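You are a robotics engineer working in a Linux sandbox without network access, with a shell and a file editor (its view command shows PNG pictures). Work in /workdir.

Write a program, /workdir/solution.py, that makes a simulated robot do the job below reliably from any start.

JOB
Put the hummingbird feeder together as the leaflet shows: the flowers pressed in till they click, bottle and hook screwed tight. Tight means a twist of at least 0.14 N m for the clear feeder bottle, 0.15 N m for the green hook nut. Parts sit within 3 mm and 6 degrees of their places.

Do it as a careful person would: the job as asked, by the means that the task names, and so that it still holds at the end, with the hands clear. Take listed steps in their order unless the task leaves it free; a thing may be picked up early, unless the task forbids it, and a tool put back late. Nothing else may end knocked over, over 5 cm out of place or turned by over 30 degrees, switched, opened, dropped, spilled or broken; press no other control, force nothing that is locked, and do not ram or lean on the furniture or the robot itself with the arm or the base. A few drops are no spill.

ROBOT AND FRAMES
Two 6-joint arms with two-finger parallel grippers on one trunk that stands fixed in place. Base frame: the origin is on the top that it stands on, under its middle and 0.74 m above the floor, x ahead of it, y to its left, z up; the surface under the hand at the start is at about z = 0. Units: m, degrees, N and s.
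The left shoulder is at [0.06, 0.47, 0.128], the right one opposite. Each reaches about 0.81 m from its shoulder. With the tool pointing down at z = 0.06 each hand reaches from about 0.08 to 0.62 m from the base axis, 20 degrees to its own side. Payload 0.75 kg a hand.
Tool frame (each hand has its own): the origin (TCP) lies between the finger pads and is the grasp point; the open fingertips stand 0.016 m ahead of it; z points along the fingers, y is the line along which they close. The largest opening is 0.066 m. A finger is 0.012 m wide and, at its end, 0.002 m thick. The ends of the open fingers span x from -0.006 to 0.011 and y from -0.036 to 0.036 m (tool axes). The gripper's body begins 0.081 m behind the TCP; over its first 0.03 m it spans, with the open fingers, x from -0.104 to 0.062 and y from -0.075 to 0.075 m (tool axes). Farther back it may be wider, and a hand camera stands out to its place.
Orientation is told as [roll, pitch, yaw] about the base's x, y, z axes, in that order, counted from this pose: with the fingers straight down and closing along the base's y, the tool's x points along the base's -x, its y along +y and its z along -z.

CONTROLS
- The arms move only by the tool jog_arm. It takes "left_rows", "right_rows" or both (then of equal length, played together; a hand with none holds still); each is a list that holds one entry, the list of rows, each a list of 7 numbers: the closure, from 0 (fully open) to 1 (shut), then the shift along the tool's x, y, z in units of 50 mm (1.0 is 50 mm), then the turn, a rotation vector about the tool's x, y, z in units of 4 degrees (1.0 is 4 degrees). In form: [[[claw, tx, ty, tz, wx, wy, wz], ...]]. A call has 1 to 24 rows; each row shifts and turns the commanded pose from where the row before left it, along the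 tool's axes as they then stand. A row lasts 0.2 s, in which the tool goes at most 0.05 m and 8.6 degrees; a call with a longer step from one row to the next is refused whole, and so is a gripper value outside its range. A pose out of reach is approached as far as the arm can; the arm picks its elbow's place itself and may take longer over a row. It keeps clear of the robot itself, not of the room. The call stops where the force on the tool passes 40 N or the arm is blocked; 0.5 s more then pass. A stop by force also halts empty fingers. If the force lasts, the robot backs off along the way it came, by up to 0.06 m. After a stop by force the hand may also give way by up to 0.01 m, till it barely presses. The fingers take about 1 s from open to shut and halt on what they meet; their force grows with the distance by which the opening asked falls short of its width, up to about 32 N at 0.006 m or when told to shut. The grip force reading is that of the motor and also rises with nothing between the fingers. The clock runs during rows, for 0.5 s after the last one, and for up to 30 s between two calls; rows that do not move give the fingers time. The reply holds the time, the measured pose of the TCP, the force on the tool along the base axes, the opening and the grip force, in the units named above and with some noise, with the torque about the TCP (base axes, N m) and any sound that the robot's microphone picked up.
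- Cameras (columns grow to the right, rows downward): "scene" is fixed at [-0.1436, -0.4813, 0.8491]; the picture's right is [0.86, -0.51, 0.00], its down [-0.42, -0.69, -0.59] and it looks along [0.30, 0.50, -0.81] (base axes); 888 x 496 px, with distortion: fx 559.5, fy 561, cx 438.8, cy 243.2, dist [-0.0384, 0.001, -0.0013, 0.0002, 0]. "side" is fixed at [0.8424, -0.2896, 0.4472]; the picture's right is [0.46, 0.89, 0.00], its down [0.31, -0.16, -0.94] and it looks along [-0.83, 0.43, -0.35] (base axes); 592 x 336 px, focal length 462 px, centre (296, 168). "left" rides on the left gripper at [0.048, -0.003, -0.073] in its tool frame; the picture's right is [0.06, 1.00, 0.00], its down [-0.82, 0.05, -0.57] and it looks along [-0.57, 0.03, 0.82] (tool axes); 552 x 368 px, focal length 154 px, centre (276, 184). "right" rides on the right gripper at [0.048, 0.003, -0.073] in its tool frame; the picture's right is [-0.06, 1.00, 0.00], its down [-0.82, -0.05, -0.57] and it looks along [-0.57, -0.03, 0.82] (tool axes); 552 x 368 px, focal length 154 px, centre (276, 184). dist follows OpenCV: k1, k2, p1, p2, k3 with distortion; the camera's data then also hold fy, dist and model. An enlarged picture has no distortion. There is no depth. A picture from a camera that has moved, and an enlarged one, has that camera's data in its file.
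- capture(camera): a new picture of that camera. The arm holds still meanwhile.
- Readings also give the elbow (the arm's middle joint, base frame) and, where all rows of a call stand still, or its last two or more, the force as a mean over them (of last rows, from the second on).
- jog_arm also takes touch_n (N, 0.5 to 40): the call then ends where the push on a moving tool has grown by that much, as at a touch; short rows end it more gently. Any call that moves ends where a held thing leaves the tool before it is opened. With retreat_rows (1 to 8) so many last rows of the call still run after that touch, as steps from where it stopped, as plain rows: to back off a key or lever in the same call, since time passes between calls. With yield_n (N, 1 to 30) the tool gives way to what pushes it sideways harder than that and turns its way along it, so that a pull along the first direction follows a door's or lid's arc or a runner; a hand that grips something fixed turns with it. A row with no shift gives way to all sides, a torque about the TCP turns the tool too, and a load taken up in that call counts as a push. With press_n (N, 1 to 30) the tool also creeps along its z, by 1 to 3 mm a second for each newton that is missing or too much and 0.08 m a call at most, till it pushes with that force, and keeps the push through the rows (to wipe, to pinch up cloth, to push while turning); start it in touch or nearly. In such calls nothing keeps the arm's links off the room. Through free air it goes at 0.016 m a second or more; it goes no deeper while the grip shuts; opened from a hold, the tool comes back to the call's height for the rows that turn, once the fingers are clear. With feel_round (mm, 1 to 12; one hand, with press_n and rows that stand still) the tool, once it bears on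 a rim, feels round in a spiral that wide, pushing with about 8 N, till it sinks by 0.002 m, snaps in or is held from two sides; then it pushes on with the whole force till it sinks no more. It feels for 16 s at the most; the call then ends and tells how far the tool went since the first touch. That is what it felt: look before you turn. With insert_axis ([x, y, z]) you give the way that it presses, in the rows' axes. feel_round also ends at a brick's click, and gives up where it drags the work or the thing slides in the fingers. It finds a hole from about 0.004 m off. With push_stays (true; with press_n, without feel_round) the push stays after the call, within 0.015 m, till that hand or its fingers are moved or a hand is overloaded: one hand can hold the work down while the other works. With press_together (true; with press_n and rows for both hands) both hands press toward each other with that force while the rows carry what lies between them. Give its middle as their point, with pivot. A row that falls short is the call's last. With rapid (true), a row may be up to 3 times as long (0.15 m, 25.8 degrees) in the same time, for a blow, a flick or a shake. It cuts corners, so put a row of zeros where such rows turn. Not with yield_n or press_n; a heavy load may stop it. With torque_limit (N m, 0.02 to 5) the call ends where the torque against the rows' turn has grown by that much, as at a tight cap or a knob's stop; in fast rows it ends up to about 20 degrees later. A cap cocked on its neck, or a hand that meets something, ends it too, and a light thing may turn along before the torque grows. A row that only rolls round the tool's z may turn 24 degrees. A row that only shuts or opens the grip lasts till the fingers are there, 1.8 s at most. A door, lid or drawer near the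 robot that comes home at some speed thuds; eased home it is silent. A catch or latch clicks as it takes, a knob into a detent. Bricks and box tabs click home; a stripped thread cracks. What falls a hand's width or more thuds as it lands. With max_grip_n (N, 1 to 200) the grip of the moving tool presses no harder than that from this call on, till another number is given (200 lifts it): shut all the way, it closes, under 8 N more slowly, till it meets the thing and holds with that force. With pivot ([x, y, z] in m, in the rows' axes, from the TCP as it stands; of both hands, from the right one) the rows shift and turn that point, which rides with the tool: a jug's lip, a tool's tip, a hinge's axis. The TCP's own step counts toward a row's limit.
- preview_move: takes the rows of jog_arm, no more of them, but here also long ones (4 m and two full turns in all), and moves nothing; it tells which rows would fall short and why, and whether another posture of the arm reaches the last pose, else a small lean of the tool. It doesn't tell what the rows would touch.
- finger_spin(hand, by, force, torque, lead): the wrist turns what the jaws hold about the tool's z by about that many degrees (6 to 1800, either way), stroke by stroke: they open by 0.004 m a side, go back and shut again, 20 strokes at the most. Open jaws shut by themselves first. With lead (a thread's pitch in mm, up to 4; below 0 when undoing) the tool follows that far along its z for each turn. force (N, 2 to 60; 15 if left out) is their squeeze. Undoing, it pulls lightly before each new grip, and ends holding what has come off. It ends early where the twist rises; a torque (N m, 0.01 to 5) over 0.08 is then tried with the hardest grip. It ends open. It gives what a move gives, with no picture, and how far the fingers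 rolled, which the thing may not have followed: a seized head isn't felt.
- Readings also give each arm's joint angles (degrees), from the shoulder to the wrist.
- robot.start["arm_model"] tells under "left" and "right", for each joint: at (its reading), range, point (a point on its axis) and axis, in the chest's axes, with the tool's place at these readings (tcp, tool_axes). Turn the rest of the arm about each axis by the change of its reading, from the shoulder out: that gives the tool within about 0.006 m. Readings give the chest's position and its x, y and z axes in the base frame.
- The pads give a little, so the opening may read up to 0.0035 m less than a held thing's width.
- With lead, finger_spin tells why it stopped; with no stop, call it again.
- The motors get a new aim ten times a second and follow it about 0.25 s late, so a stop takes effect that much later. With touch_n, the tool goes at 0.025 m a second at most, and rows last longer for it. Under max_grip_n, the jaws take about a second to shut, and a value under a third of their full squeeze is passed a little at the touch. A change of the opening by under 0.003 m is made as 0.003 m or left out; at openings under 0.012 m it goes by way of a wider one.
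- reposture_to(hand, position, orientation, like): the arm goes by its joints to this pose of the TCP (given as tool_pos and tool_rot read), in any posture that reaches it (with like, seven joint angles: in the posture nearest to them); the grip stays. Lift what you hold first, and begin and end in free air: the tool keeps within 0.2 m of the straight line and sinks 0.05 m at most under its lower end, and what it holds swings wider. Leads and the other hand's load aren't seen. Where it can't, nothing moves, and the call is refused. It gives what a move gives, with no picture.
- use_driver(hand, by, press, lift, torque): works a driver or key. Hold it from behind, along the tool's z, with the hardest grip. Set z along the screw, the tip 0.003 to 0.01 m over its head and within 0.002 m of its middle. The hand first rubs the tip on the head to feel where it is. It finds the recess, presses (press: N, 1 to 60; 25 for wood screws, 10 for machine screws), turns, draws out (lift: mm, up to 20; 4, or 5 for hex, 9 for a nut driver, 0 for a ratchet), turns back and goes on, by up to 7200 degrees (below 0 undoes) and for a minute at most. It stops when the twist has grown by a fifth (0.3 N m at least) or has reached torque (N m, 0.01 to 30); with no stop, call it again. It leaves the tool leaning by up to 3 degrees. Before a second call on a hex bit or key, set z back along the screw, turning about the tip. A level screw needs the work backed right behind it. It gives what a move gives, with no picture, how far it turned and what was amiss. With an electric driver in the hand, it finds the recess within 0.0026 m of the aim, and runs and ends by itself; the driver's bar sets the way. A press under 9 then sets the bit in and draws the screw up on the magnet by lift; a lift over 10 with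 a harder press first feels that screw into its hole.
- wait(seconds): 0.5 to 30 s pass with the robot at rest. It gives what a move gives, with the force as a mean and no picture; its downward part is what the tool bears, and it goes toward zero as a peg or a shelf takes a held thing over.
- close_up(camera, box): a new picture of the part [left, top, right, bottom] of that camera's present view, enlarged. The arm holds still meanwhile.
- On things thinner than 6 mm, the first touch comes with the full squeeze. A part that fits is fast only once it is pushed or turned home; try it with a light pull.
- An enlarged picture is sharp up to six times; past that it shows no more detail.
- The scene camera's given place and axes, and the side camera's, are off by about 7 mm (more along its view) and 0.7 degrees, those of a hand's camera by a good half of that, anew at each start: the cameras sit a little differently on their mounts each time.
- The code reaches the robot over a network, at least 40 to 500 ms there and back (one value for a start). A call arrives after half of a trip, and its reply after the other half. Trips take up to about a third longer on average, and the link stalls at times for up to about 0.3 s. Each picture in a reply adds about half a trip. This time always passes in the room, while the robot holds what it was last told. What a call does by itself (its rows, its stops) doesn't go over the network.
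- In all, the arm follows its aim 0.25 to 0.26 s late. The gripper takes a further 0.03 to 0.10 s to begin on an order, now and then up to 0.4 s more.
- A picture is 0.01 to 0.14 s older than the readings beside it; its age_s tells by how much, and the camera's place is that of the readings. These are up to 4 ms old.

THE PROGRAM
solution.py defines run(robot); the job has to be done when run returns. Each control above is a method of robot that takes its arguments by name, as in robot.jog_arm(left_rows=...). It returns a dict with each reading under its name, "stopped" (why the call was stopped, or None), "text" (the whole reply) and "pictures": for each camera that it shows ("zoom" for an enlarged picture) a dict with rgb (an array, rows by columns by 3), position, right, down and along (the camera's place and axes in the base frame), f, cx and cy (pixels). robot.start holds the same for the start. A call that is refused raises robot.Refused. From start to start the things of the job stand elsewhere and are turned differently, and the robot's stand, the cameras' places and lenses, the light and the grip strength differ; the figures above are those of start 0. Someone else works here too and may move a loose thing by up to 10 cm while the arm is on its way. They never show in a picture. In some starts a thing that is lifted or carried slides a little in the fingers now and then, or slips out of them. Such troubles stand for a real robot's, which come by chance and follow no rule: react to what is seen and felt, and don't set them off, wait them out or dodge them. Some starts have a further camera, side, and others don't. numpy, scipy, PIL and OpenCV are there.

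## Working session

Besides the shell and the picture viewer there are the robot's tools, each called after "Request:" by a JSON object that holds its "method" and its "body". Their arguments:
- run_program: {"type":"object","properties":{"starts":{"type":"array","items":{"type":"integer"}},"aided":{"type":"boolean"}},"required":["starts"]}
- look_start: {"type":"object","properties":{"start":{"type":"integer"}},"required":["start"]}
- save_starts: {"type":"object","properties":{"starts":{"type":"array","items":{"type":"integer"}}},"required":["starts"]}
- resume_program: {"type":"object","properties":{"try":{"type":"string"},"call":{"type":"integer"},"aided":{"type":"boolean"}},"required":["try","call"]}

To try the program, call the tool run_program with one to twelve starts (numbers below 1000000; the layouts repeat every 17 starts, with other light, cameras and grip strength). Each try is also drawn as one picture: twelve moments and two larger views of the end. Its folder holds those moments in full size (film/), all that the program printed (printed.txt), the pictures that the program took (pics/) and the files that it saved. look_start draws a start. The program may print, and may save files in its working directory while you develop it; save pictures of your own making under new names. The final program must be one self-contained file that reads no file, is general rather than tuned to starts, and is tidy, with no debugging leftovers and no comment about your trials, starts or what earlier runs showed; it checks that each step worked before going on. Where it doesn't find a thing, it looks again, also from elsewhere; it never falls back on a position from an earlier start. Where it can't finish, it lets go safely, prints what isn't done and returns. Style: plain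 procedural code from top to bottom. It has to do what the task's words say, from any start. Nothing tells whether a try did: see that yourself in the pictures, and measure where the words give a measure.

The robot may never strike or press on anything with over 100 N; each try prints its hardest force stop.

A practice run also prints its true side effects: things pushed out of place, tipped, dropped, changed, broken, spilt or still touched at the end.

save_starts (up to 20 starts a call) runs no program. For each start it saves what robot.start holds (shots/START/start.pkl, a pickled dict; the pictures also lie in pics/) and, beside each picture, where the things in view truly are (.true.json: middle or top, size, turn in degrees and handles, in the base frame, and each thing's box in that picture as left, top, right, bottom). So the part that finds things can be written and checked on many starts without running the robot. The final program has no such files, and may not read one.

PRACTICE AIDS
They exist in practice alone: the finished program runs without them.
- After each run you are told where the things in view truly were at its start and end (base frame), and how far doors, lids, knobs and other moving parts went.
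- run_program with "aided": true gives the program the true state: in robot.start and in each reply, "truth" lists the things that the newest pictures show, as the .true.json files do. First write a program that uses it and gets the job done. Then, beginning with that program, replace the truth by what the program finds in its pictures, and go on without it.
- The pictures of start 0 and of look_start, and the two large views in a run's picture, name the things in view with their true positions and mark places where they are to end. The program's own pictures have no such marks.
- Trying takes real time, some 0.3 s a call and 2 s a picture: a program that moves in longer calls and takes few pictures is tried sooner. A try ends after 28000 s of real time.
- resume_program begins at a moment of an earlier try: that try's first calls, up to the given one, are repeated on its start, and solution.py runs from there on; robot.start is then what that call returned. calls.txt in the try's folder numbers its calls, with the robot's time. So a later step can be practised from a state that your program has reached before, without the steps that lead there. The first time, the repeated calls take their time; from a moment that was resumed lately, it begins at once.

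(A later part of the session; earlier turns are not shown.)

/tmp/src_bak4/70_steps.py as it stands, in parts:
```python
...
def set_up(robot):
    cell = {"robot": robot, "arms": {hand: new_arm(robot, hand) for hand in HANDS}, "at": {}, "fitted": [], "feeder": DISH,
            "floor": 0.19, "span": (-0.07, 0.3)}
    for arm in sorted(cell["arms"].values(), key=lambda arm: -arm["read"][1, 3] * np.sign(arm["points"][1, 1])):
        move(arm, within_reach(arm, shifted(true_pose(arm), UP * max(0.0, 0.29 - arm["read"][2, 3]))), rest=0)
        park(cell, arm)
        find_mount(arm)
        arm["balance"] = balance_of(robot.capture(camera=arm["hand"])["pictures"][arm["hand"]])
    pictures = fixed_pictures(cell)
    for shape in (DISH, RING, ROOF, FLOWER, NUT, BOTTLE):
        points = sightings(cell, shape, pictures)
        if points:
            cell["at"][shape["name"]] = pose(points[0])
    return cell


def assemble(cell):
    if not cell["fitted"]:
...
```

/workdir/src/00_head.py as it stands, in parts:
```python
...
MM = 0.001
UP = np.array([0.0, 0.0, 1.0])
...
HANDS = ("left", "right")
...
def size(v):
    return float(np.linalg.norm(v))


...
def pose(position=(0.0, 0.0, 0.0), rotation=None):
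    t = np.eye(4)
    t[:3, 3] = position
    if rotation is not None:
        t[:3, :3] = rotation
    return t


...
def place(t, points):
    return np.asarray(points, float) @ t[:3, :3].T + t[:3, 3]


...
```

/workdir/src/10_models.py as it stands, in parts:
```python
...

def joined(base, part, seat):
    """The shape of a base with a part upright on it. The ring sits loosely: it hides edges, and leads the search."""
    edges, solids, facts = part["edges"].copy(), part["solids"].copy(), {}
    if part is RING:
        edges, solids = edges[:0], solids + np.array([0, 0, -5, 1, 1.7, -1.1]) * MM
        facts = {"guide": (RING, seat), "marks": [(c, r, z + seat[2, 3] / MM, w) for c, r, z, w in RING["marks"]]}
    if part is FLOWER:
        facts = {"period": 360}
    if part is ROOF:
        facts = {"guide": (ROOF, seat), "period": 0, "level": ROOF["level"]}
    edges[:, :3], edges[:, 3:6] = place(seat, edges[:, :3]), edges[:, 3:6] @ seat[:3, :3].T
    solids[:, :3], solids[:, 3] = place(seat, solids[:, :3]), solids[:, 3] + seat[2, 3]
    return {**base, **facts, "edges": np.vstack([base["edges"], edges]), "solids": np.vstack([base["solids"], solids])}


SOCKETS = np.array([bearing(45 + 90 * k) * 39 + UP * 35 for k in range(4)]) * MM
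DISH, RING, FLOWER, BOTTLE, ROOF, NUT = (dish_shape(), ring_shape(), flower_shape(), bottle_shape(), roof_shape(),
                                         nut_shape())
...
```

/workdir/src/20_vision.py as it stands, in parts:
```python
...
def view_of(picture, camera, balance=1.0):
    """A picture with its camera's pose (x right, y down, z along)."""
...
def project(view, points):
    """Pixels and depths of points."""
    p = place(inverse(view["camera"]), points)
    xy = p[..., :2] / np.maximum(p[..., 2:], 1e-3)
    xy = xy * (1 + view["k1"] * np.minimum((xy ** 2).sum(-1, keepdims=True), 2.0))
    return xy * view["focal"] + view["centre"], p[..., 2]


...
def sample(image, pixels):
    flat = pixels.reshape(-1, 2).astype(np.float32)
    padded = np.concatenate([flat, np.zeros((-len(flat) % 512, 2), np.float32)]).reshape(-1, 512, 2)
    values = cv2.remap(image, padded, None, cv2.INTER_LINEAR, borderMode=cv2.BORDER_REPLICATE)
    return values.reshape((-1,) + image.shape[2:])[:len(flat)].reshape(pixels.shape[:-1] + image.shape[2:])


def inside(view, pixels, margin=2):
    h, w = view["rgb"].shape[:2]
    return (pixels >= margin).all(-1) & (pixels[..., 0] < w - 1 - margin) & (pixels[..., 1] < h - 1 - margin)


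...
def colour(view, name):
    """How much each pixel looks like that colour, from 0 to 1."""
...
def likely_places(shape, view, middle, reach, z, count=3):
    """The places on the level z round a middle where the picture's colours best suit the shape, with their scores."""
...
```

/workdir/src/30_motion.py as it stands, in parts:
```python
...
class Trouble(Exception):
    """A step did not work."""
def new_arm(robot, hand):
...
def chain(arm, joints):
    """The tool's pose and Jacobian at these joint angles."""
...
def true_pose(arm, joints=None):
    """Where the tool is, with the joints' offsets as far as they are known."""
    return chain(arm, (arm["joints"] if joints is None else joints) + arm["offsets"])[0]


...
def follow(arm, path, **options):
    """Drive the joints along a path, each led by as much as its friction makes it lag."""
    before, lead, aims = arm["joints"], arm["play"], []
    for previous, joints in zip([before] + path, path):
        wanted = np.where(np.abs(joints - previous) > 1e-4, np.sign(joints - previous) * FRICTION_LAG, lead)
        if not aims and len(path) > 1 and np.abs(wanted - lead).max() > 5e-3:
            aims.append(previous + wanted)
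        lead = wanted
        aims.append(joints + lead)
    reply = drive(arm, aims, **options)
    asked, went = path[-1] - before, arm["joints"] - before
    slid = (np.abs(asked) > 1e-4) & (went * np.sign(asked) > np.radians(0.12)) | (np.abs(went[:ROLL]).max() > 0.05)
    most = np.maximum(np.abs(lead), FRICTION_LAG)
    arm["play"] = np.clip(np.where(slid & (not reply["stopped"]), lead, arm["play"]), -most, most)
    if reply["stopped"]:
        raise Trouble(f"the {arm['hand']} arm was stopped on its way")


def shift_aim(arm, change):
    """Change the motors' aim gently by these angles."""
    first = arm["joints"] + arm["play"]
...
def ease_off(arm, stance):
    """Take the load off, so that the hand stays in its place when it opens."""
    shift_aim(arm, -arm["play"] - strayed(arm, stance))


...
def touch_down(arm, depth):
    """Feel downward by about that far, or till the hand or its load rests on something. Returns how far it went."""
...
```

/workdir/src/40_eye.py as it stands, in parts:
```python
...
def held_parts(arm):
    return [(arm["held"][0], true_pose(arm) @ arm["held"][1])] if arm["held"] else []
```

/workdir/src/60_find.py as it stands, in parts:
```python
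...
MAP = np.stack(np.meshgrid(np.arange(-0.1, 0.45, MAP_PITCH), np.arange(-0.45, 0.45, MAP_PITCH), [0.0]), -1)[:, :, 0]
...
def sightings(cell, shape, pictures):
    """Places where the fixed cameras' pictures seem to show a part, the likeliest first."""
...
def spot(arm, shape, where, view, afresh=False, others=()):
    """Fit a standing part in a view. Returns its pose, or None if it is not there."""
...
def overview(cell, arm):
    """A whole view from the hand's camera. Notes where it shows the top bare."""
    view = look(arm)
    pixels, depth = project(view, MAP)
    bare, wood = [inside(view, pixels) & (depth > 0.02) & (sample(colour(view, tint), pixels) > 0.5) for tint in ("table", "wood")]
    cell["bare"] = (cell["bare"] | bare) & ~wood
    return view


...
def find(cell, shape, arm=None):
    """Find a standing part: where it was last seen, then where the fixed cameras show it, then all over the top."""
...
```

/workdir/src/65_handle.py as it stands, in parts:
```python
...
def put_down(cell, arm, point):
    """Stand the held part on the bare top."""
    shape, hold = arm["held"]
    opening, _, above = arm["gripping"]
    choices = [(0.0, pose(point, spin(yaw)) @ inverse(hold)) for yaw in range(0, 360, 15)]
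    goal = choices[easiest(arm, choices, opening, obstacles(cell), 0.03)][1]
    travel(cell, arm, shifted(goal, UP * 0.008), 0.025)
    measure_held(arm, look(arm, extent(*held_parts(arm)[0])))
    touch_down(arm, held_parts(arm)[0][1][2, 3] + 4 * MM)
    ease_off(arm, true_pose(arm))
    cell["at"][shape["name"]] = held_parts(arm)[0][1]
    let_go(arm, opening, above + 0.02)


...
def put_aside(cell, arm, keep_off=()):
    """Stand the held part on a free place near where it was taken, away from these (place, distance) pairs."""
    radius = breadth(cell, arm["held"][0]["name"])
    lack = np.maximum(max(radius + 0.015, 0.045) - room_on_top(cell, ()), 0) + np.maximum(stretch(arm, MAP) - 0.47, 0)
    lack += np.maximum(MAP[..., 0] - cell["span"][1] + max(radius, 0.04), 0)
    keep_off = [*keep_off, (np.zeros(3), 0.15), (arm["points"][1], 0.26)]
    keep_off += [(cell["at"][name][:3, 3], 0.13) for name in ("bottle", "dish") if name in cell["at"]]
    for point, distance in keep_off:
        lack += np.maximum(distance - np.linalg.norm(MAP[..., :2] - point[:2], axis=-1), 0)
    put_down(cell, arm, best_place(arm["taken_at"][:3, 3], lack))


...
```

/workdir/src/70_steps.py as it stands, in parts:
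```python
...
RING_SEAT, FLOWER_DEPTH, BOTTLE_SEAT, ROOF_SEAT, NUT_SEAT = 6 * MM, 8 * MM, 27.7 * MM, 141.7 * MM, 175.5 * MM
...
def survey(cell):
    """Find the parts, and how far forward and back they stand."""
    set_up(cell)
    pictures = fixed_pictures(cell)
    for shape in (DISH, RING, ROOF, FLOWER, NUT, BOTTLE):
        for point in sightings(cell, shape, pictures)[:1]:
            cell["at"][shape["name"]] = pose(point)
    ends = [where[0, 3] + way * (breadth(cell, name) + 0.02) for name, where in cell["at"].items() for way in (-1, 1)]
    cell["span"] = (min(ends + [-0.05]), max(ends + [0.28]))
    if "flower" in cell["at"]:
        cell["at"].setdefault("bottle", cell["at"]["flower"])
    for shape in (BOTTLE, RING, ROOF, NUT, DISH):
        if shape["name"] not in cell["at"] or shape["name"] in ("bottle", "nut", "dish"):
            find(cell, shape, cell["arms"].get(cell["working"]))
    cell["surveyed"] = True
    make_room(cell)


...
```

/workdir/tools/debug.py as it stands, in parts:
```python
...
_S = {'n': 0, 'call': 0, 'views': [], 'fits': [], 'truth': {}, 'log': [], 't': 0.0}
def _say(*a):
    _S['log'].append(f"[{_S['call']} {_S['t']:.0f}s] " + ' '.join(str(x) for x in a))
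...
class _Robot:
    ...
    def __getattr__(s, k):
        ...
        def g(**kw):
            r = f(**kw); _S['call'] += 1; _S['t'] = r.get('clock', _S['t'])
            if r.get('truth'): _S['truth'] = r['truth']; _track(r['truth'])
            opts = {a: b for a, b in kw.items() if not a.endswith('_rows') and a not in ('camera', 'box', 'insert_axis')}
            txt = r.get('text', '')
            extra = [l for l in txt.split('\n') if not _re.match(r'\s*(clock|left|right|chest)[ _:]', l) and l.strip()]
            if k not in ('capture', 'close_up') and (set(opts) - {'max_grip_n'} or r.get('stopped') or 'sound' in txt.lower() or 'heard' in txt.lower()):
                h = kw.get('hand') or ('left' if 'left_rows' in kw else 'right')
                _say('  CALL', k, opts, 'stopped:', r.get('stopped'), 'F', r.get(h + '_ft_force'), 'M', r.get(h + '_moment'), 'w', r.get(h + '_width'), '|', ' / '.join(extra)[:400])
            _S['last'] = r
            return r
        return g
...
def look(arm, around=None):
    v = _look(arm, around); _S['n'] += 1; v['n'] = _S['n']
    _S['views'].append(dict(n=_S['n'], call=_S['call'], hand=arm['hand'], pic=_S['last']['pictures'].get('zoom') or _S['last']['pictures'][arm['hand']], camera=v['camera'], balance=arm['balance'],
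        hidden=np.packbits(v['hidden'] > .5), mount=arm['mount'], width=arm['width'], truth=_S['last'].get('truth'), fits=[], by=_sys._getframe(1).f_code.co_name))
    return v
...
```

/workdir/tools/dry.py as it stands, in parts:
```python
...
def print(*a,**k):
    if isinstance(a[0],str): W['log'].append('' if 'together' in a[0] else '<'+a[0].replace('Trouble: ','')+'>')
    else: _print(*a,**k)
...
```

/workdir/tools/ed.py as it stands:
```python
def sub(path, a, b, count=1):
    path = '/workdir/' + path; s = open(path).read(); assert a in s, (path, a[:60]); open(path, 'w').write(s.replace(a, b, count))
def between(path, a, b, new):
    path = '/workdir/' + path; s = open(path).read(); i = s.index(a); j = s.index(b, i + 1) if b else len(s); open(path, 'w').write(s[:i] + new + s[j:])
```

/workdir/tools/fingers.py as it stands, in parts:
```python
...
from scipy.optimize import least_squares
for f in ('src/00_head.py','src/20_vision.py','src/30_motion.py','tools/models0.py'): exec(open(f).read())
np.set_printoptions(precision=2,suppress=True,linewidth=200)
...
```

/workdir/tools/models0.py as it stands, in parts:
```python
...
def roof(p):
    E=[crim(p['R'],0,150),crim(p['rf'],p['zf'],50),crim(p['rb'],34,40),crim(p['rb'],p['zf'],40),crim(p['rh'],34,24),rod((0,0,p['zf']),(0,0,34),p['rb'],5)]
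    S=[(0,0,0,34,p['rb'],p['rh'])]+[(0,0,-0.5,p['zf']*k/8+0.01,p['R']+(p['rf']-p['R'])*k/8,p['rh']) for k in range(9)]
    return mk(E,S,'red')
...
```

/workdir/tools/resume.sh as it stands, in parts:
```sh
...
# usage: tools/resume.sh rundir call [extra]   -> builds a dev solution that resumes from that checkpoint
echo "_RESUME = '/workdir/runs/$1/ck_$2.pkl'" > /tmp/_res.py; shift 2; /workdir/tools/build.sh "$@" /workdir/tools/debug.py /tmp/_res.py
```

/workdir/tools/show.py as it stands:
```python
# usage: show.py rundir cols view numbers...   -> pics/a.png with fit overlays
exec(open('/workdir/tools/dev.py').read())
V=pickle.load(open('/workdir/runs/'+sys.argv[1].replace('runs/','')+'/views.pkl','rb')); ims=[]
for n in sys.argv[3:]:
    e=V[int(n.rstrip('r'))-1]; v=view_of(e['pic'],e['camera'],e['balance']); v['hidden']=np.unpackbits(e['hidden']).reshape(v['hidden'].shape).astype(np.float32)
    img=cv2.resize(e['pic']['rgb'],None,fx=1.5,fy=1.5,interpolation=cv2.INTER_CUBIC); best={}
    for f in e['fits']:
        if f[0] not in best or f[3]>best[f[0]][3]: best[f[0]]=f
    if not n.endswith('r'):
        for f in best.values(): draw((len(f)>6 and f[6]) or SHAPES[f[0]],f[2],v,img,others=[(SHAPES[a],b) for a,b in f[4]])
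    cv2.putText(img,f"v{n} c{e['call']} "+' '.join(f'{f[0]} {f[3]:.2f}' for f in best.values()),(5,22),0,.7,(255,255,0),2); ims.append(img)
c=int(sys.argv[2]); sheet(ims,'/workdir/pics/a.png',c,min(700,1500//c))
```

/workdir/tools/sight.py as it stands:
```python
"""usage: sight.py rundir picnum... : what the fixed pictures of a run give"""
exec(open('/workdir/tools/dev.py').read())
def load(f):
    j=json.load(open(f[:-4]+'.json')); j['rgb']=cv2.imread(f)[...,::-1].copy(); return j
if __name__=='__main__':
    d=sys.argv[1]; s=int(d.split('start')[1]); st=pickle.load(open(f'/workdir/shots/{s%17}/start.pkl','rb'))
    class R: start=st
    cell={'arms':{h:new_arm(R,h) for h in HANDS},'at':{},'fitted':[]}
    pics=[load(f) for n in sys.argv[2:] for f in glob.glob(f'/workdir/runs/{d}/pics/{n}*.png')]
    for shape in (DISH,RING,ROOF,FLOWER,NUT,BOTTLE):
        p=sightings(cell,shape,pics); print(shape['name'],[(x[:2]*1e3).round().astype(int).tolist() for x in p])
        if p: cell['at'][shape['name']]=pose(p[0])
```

View /workdir/pics/a.png

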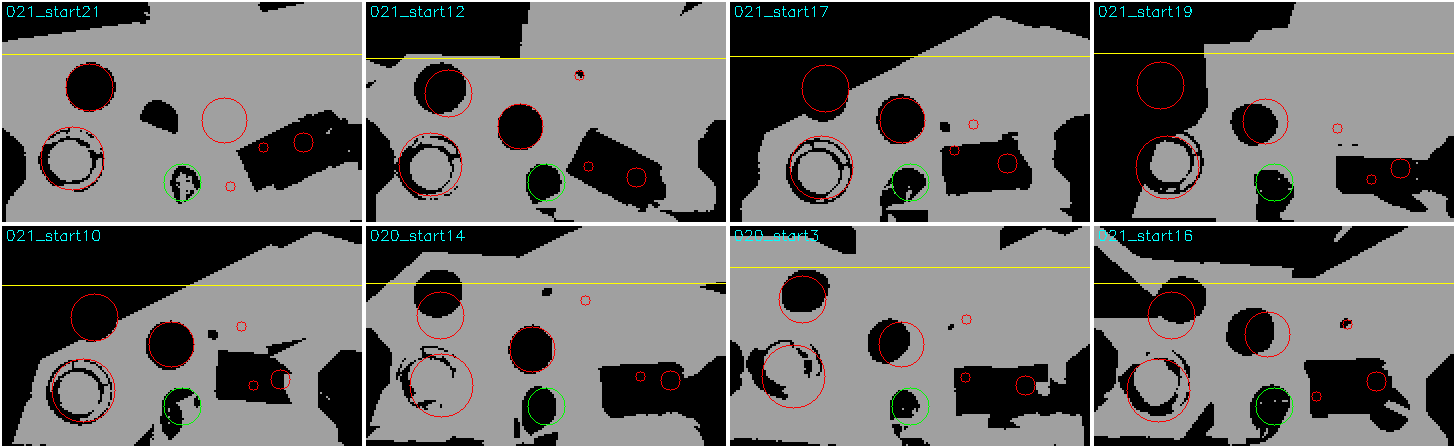

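```bash
cd /workdir && cat > /tmp/e.py <<'E'
exec(open('/workdir/tools/ed.py').read())
sub('src/60_find.py','''    """A whole view from the hand's camera. Notes where it shows the top bare."""
    view = look(arm)
    pixels, depth = project(view, MAP)
    bare, wood = [inside(view, pixels) & (depth > 0.02) & (sample(colour(view, tint), pixels) > 0.5) for tint in ("table", "wood")]
    cell["bare"] = (cell["bare"] | bare) & ~wood
''','''    """A whole view from the hand's camera. Notes where it shows nothing on the top but the red and green parts."""
    view = look(arm)
    pixels, depth = project(view, MAP)
    table, red, green, wood = [inside(view, pixels) & (depth > 0.02) & (sample(colour(view, tint), pixels) > 0.5)
                               for tint in ("table", "red", "green", "wood")]
    cell["bare"] = (cell["bare"] | table | red | green) & ~(wood & ~red)
''')
sub('src/65_handle.py','''    lack += np.maximum(MAP[..., 0] - cell["span"][1] + max(radius, 0.04), 0)
''','''    lack += np.maximum(MAP[..., 0] - cell["span"][1] + max(radius, 0.04), 0) + np.maximum(0.05 - MAP[..., 0], 0)
''')
sub('src/65_handle.py','''    touch_down(arm, held_parts(arm)[0][1][2, 3] + 4 * MM)
    ease_off(arm, true_pose(arm))
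''','''    touch_down(arm, held_parts(arm)[0][1][2, 3] + 4 * MM)
    ease_off(arm, true_pose(arm))
    if held_parts(arm)[0][1][2, 3] > 0.015:
        raise Trouble(f"the {shape['name']} did not get down to the top")
''')
sub('src/30_motion.py','''        raise Trouble(f"the {arm['hand']} arm was stopped on its way")
''','''        raise Trouble(f"the {arm['hand']} arm was stopped on its way")
    if np.degrees(np.abs(asked - went).max()) > 6:
        arm["play"] = np.zeros(6)
        raise Trouble(f"the {arm['hand']} arm fell short of its goal")
''')
sub('tools/debug.py',"""            _S['last'] = r
""","""            for l in txt.split('\\n'):
                if 'out of reach' in l: _say('  SHORT', l[:6], l[l.find(':'):][:150])
            _S['last'] = r
""")
E
python3 /tmp/e.py; python3 - <<'E'
import pickle,numpy as np,glob
np.set_printoptions(precision=1,suppress=True,linewidth=200)
for d in sorted(glob.glob('/workdir/runs/02[01]*')):
    for f in pickle.load(open(d+'/follow.pkl','rb')):
        e=np.degrees(f['asked']-f['went'])
        if np.abs(e).max()>3: print(d[-11:],f['call'],f['by'],e)
E
sed -n '/^\[580 1001s\] == recover/,/^\[628 /p' runs/021_start21/log.txt | sed -e 's/  */ /g' | cut -c1-120 | head -40
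```

```text
020_start14 517 move [-0.1 -1.7  3.4 -0.1 -2.  -0. ]
020_start16 160 travel [ 20.5  -6.6  19.6   0.  -12.8  37.7]
021_start11 13 travel [  9.   18.3 -13.4   0.5  -6.6 -36.2]
021_start21 49 travel [ 13.8   2.9   7.1  -0.1  -9.5 115.5]
021_start21 126 travel [  5.8   5.2  10.9   1.2 -15.2 160.4]
021_start21 675 travel [ 0.3 -2.1  4.4 -0.5 -2.8 -0.2]
021_start21 736 travel [ 32.6 -36.4  54.2 -39.  -38.5  44.5]
021_start22 428 travel [ 0.1 -2.5  3.1 -0.  -1.9  0.2]
/021_start9 20 travel [-0.1 -1.8  3.1  0.7 -1.8 -0.2]
[580 1001s] == recover 
[580 1001s] == get_clear 
[583 1007s] == find dish right
[583 1007s] == look_from_above right dish
[588 1016s] == look_from_above right dish
[590 1021s] == look_from_above right dish
[594 1028s] v161 fit dish 0.32 moved [-1.3 1.6 2.1] [ 1.4 0.3 -2.2] at [ 145.7 -102.4 2.1] tilt 1.5
[594 1028s] v161 fit dish 0.46 moved [-0.2 -3.1 0.2] [ 0.2 -0.2 -0.1] at [ 146.8 -107.1 0.2] tilt 0.3
[594 1028s] == look_from_above right dish
[598 1042s] == look_from_above left dish
[601 1052s] == look_from_above right dish
[604 1059s] == look_from_above left dish
[607 1067s] == look_from_above right dish
[612 1081s] == look_from_above left dish
[615 1090s] !! TROUBLE in find the dish was not found
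[615 1090s] !! TROUBLE in recover the dish was not found
[615 1090s] == recover 
[615 1090s] == get_clear 
[618 1095s] == find dish left
[618 1095s] == look_from_above left dish
[625 1112s] == look_from_above left dish
[628 1118s] v170 fit dish 0.46 moved [0.7 2.2 0. ] [ 1.8 -0.3 3. ] at [ 151.7 -107.8 0. ] tilt 1.8
```

```bash
cd /workdir && cat > /tmp/b.py <<'E'
exec(open('/workdir/tools/dev.py').read())
np.set_printoptions(precision=0,suppress=True,linewidth=200)
st=pickle.load(open('/workdir/shots/11/start.pkl','rb'))
class R: start=st
for d,c in (('021_start11',13),('021_start21',736),('020_start16',160)):
  for f in pickle.load(open(f'/workdir/runs/{d}/follow.pkl','rb')):
    if f['call']==c:
        a=new_arm(R,f['hand'])
        for q in (f['q'],f['q']+f['went'],f['q']+f['asked']):
            t=chain(a,q)[0]; print(d,f['hand'],np.degrees(q),t[:3,3]*1e3,t[:3,2]*100,'wrist',place(t,(0,0,-.2))*1e3,'block',place(t,(-.1,0,-.125))*1e3,'cam',place(t,(.06,0,-.08))*1e3)
E
python3 /tmp/b.py; python3 tools/show.py 021_start21 4 158r 159r 160r 161 162r 168r 169r 170
```

```text
021_start11 right [ 15. -25. 103.   0. 100.  -5.] [ 278. -410.  285.] [   2.    1. -100.] wrist [ 274. -412.  485.] block [ 370. -377.  412.] cam [ 220. -431.  364.]
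021_start11 right [112.   4.  71.  -0. 107.   7.] [ -76. -132.  301.] [   2.   -2. -100.] wrist [ -80. -128.  501.] block [-104.  -33.  423.] cam [ -62. -188.  383.]
021_start11 right [121.  22.  58.  -0. 100. -29.] [-181.  -73.  236.] [  -0.    0. -100.] wrist [-181.  -73.  436.] block [-267.  -23.  361.] cam [-129. -103.  316.]
021_start21 right [  81.   37.   52.   29.  113. -121.] [ 38.  -9. 174.] [-50. -31. -81.] wrist [138.  53. 335.] block [ 30.  -9. 333.] cam [120.  39. 202.]
021_start21 right [  81.   40.   34.   35.  125. -111.] [ 35.  -8. 239.] [-52. -31. -80.] wrist [140.  53. 398.] block [ 30.  -6. 399.] cam [120.  38. 266.]
021_start21 right [114.   4.  89.  -4.  87. -66.] [ -83. -115.  211.] [   5.    4. -100.] wrist [ -94. -123.  411.] block [-190. -121.  330.] cam [ -28. -118.  294.]
020_start16 right [75. 42. 47.  5. 93.  0.] [184.  52. 115.] [  -9.   -2. -100.] wrist [201.  57. 314.] block [221. 151. 235.] cam [175.  -4. 197.]
020_start16 right [ 90.  14. 100.   5.  66.  44.] [ 46. -66.  82.] [  -7.   -0. -100.] wrist [ 61. -66. 282.] block [127.   4. 202.] cam [   9. -108.  165.]
020_start16 right [110.   7. 120.   5.  53.  81.] [ -69. -160.   37.] [  -6.   -3. -100.] wrist [ -57. -155.  237.] block [  28. -113.  156.] cam [-118. -184.  121.]
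```

View /workdir/pics/a.png

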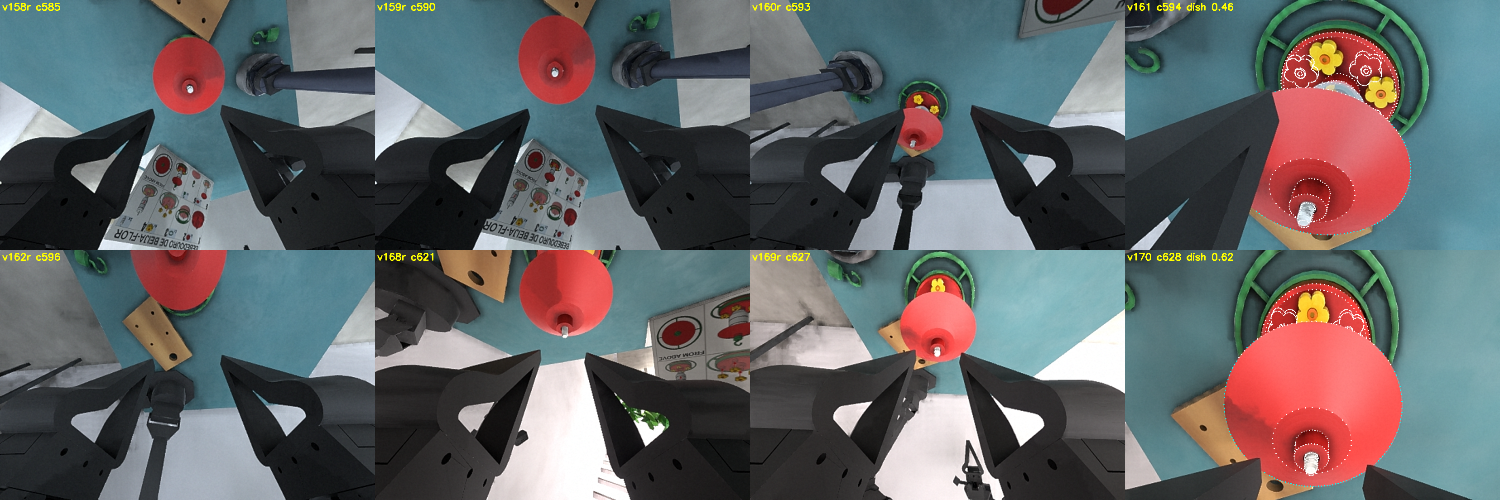

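```bash
cd /workdir && cat > /tmp/e.py <<'E'
exec(open('/workdir/tools/ed.py').read())
between('src/10_models.py','def joined(','SOCKETS = ','''def joined(base, part, seat):
    """The shape of a base with a part upright on it. The ring, and later the roof, leads the search for it."""
    edges, solids, facts = part["edges"].copy(), part["solids"].copy(), {}
    if part is RING or part is ROOF:
        facts = {"guide": (part, seat), "marks": [(c, r, z + seat[2, 3] / MM, w) for c, r, z, w in part["marks"]]}
    if part is RING:
        edges, solids = edges[:0], solids + np.array([0, 0, -5, 1, 1.7, -1.1]) * MM
    if part is FLOWER:
        facts = {"period": 360}
    if part is ROOF:
        base = {**base, "edges": base["edges"][base["edges"][:, 2] > seat[2, 3]], "period": 0, "level": ROOF["level"]}
    edges[:, :3], edges[:, 3:6] = place(seat, edges[:, :3]), edges[:, 3:6] @ seat[:3, :3].T
    solids[:, :3], solids[:, 3] = place(seat, solids[:, :3]), solids[:, 3] + seat[2, 3]
    return {**base, **facts, "edges": np.vstack([base["edges"], edges]), "solids": np.vstack([base["solids"], solids])}


''')
sub('src/70_steps.py','''        for point in sightings(cell, shape, pictures)[:1]:
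            cell["at"][shape["name"]] = pose(point)
''','''        points = sightings(cell, shape, pictures)
        if shape is BOTTLE and "flower" in cell["at"]:
            board = cell["at"]["flower"][:3, 3]
            points = [point for point in points if size(point - board) < 0.17] + [board]
        if points:
            cell["at"][shape["name"]] = pose(points[0])
''')
sub('src/70_steps.py','''    if "flower" in cell["at"]:
        cell["at"].setdefault("bottle", cell["at"]["flower"])
''','')
E
python3 /tmp/e.py; cat > /tmp/b.py <<'E'
exec(open('/workdir/tools/sight.py').read().split("if __name__")[0])
V=pickle.load(open('/workdir/runs/021_start21/views.pkl','rb'))
def slack_for(arm,shape,s): return s,s,.005,1.3,1.3,20
def level(arm,shape,w,h): return w
def true_pose(arm): return np.eye(4)
sh=joined(DISH,RING,pose(UP*.006))
for k in range(4): sh=joined(sh,FLOWER,pose(SOCKETS[k]-UP*.008))
sh=joined(joined(sh,BOTTLE,pose(UP*BOTTLE_SEAT)),ROOF,pose(UP*ROOF_SEAT))
for n in (158,159,160,161,162,168,169,170):
    e=V[n-1]; v=view_of(e['pic'],e['camera'],e['balance']); v['hidden']=np.unpackbits(e['hidden']).reshape(v['hidden'].shape).astype(np.float32)
    P=likely_places(sh,v,np.array([.12,-.08,0]),.135,0); r=spot({'held':None,'mount':e['camera']},sh,pose(P[0][1]),v,True)
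    print(n,[(round(s,2),(p[:2]*1e3).round().tolist()) for s,p in P[:2]],None if r is None else r[:3,3]*1e3)
st=pickle.load(open('/workdir/shots/4/start.pkl','rb'))
class R: start=st
cell={'arms':{h:new_arm(R,h) for h in HANDS},'at':{},'fitted':[1]}
fs=sorted(glob.glob('/workdir/runs/021_start21/pics/*s[ci][ed][ne]*.png')); print(fs[-2:]); print(sightings(cell,sh,[load(f) for f in fs[-2:]]))
E
python3 /tmp/b.py
```

```text
158 [(1.0, [143.0, -108.0]), (0.0, [134.0, 33.0])] [ 146.76 -106.15   -0.03]
159 [(1.0, [143.0, -108.0]), (0.0, [188.0, 33.0])] [ 146.94 -104.77   -0.56]
160 [(0.89, [146.0, -108.0]), (0.21, [197.0, -42.0])] [ 147.99 -107.21    0.66]
161 [(0.9, [149.0, -105.0]), (0.2, [170.0, -15.0])] [ 147.66 -108.2    -0.23]
162 [(0.9, [146.0, -117.0]), (0.01, [218.0, -162.0])] [ 146.56 -109.84   -0.65]
168 [(0.95, [146.0, -111.0]), (0.12, [236.0, 42.0])] [ 152.06 -112.71    0.47]
169 [(0.96, [149.0, -108.0]), (0.13, [179.0, -30.0])] [ 151.49 -112.41    0.19]
170 [(0.97, [152.0, -108.0]), (0.15, [110.0, -36.0])] [ 151.67 -112.74   -0.01]
['/workdir/runs/021_start21/pics/782_scene.png', '/workdir/runs/021_start21/pics/783_side.png']
[array([ 0.14, -0.08,  0.  ]), array([ 0.13, -0.08,  0.  ]), array([0.5, 0.4, 0. ])]
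```

```bash
cd /workdir && grep -n 'fell short\|did not get down\|arc_drift\|WALL_DISTANCE\|leeway\|board = \|part is ROOF' src/*.py | cut -c1-150
```

```text
src/10_models.py:92:    if part is RING or part is ROOF:
src/10_models.py:98:    if part is ROOF:
src/30_motion.py:21:    arm = {"robot": robot, "hand": hand, "grip": 0.0, "play": np.zeros(6), "held": None, "heard": "", "leeway": 0.0,
src/30_motion.py:131:        raise Trouble(f"the {arm['hand']} arm fell short of its goal")
src/30_motion.py:151:def arc_drift(arm, point):
src/50_plan.py:5:ELBOW_ROOM_ASIDE, ELBOW_ROOM_BEHIND, WALL_DISTANCE = 0.05, 0.11, 0.09
src/50_plan.py:35:        rows += [(x, y, 0, 0.03, 0.1), (x, y, 0, 0.17, 0.06), (x, y + np.sign(y) * (5 + WALL_DISTANCE), 0, 1, 5)]
src/50_plan.py:88:             + arm["leeway"] * np.random.random() for cost, tool in choices]
src/65_handle.py:72:        raise Trouble(f"the {shape['name']} did not get down to the top")
src/65_handle.py:103:    allowing = inverse(cell["at"]["dish"]) @ shifted(where, -arc_drift(arm, where[:3, 3]))
src/70_steps.py:175:        goal = pose(tip + aside - arc_drift(arm, tip) + UP * 4 * MM, straightened) @ pose(-mouth)
src/70_steps.py:246:            board = cell["at"]["flower"][:3, 3]
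src/70_steps.py:319:            arm["leeway"] = 2.0 * failures
```

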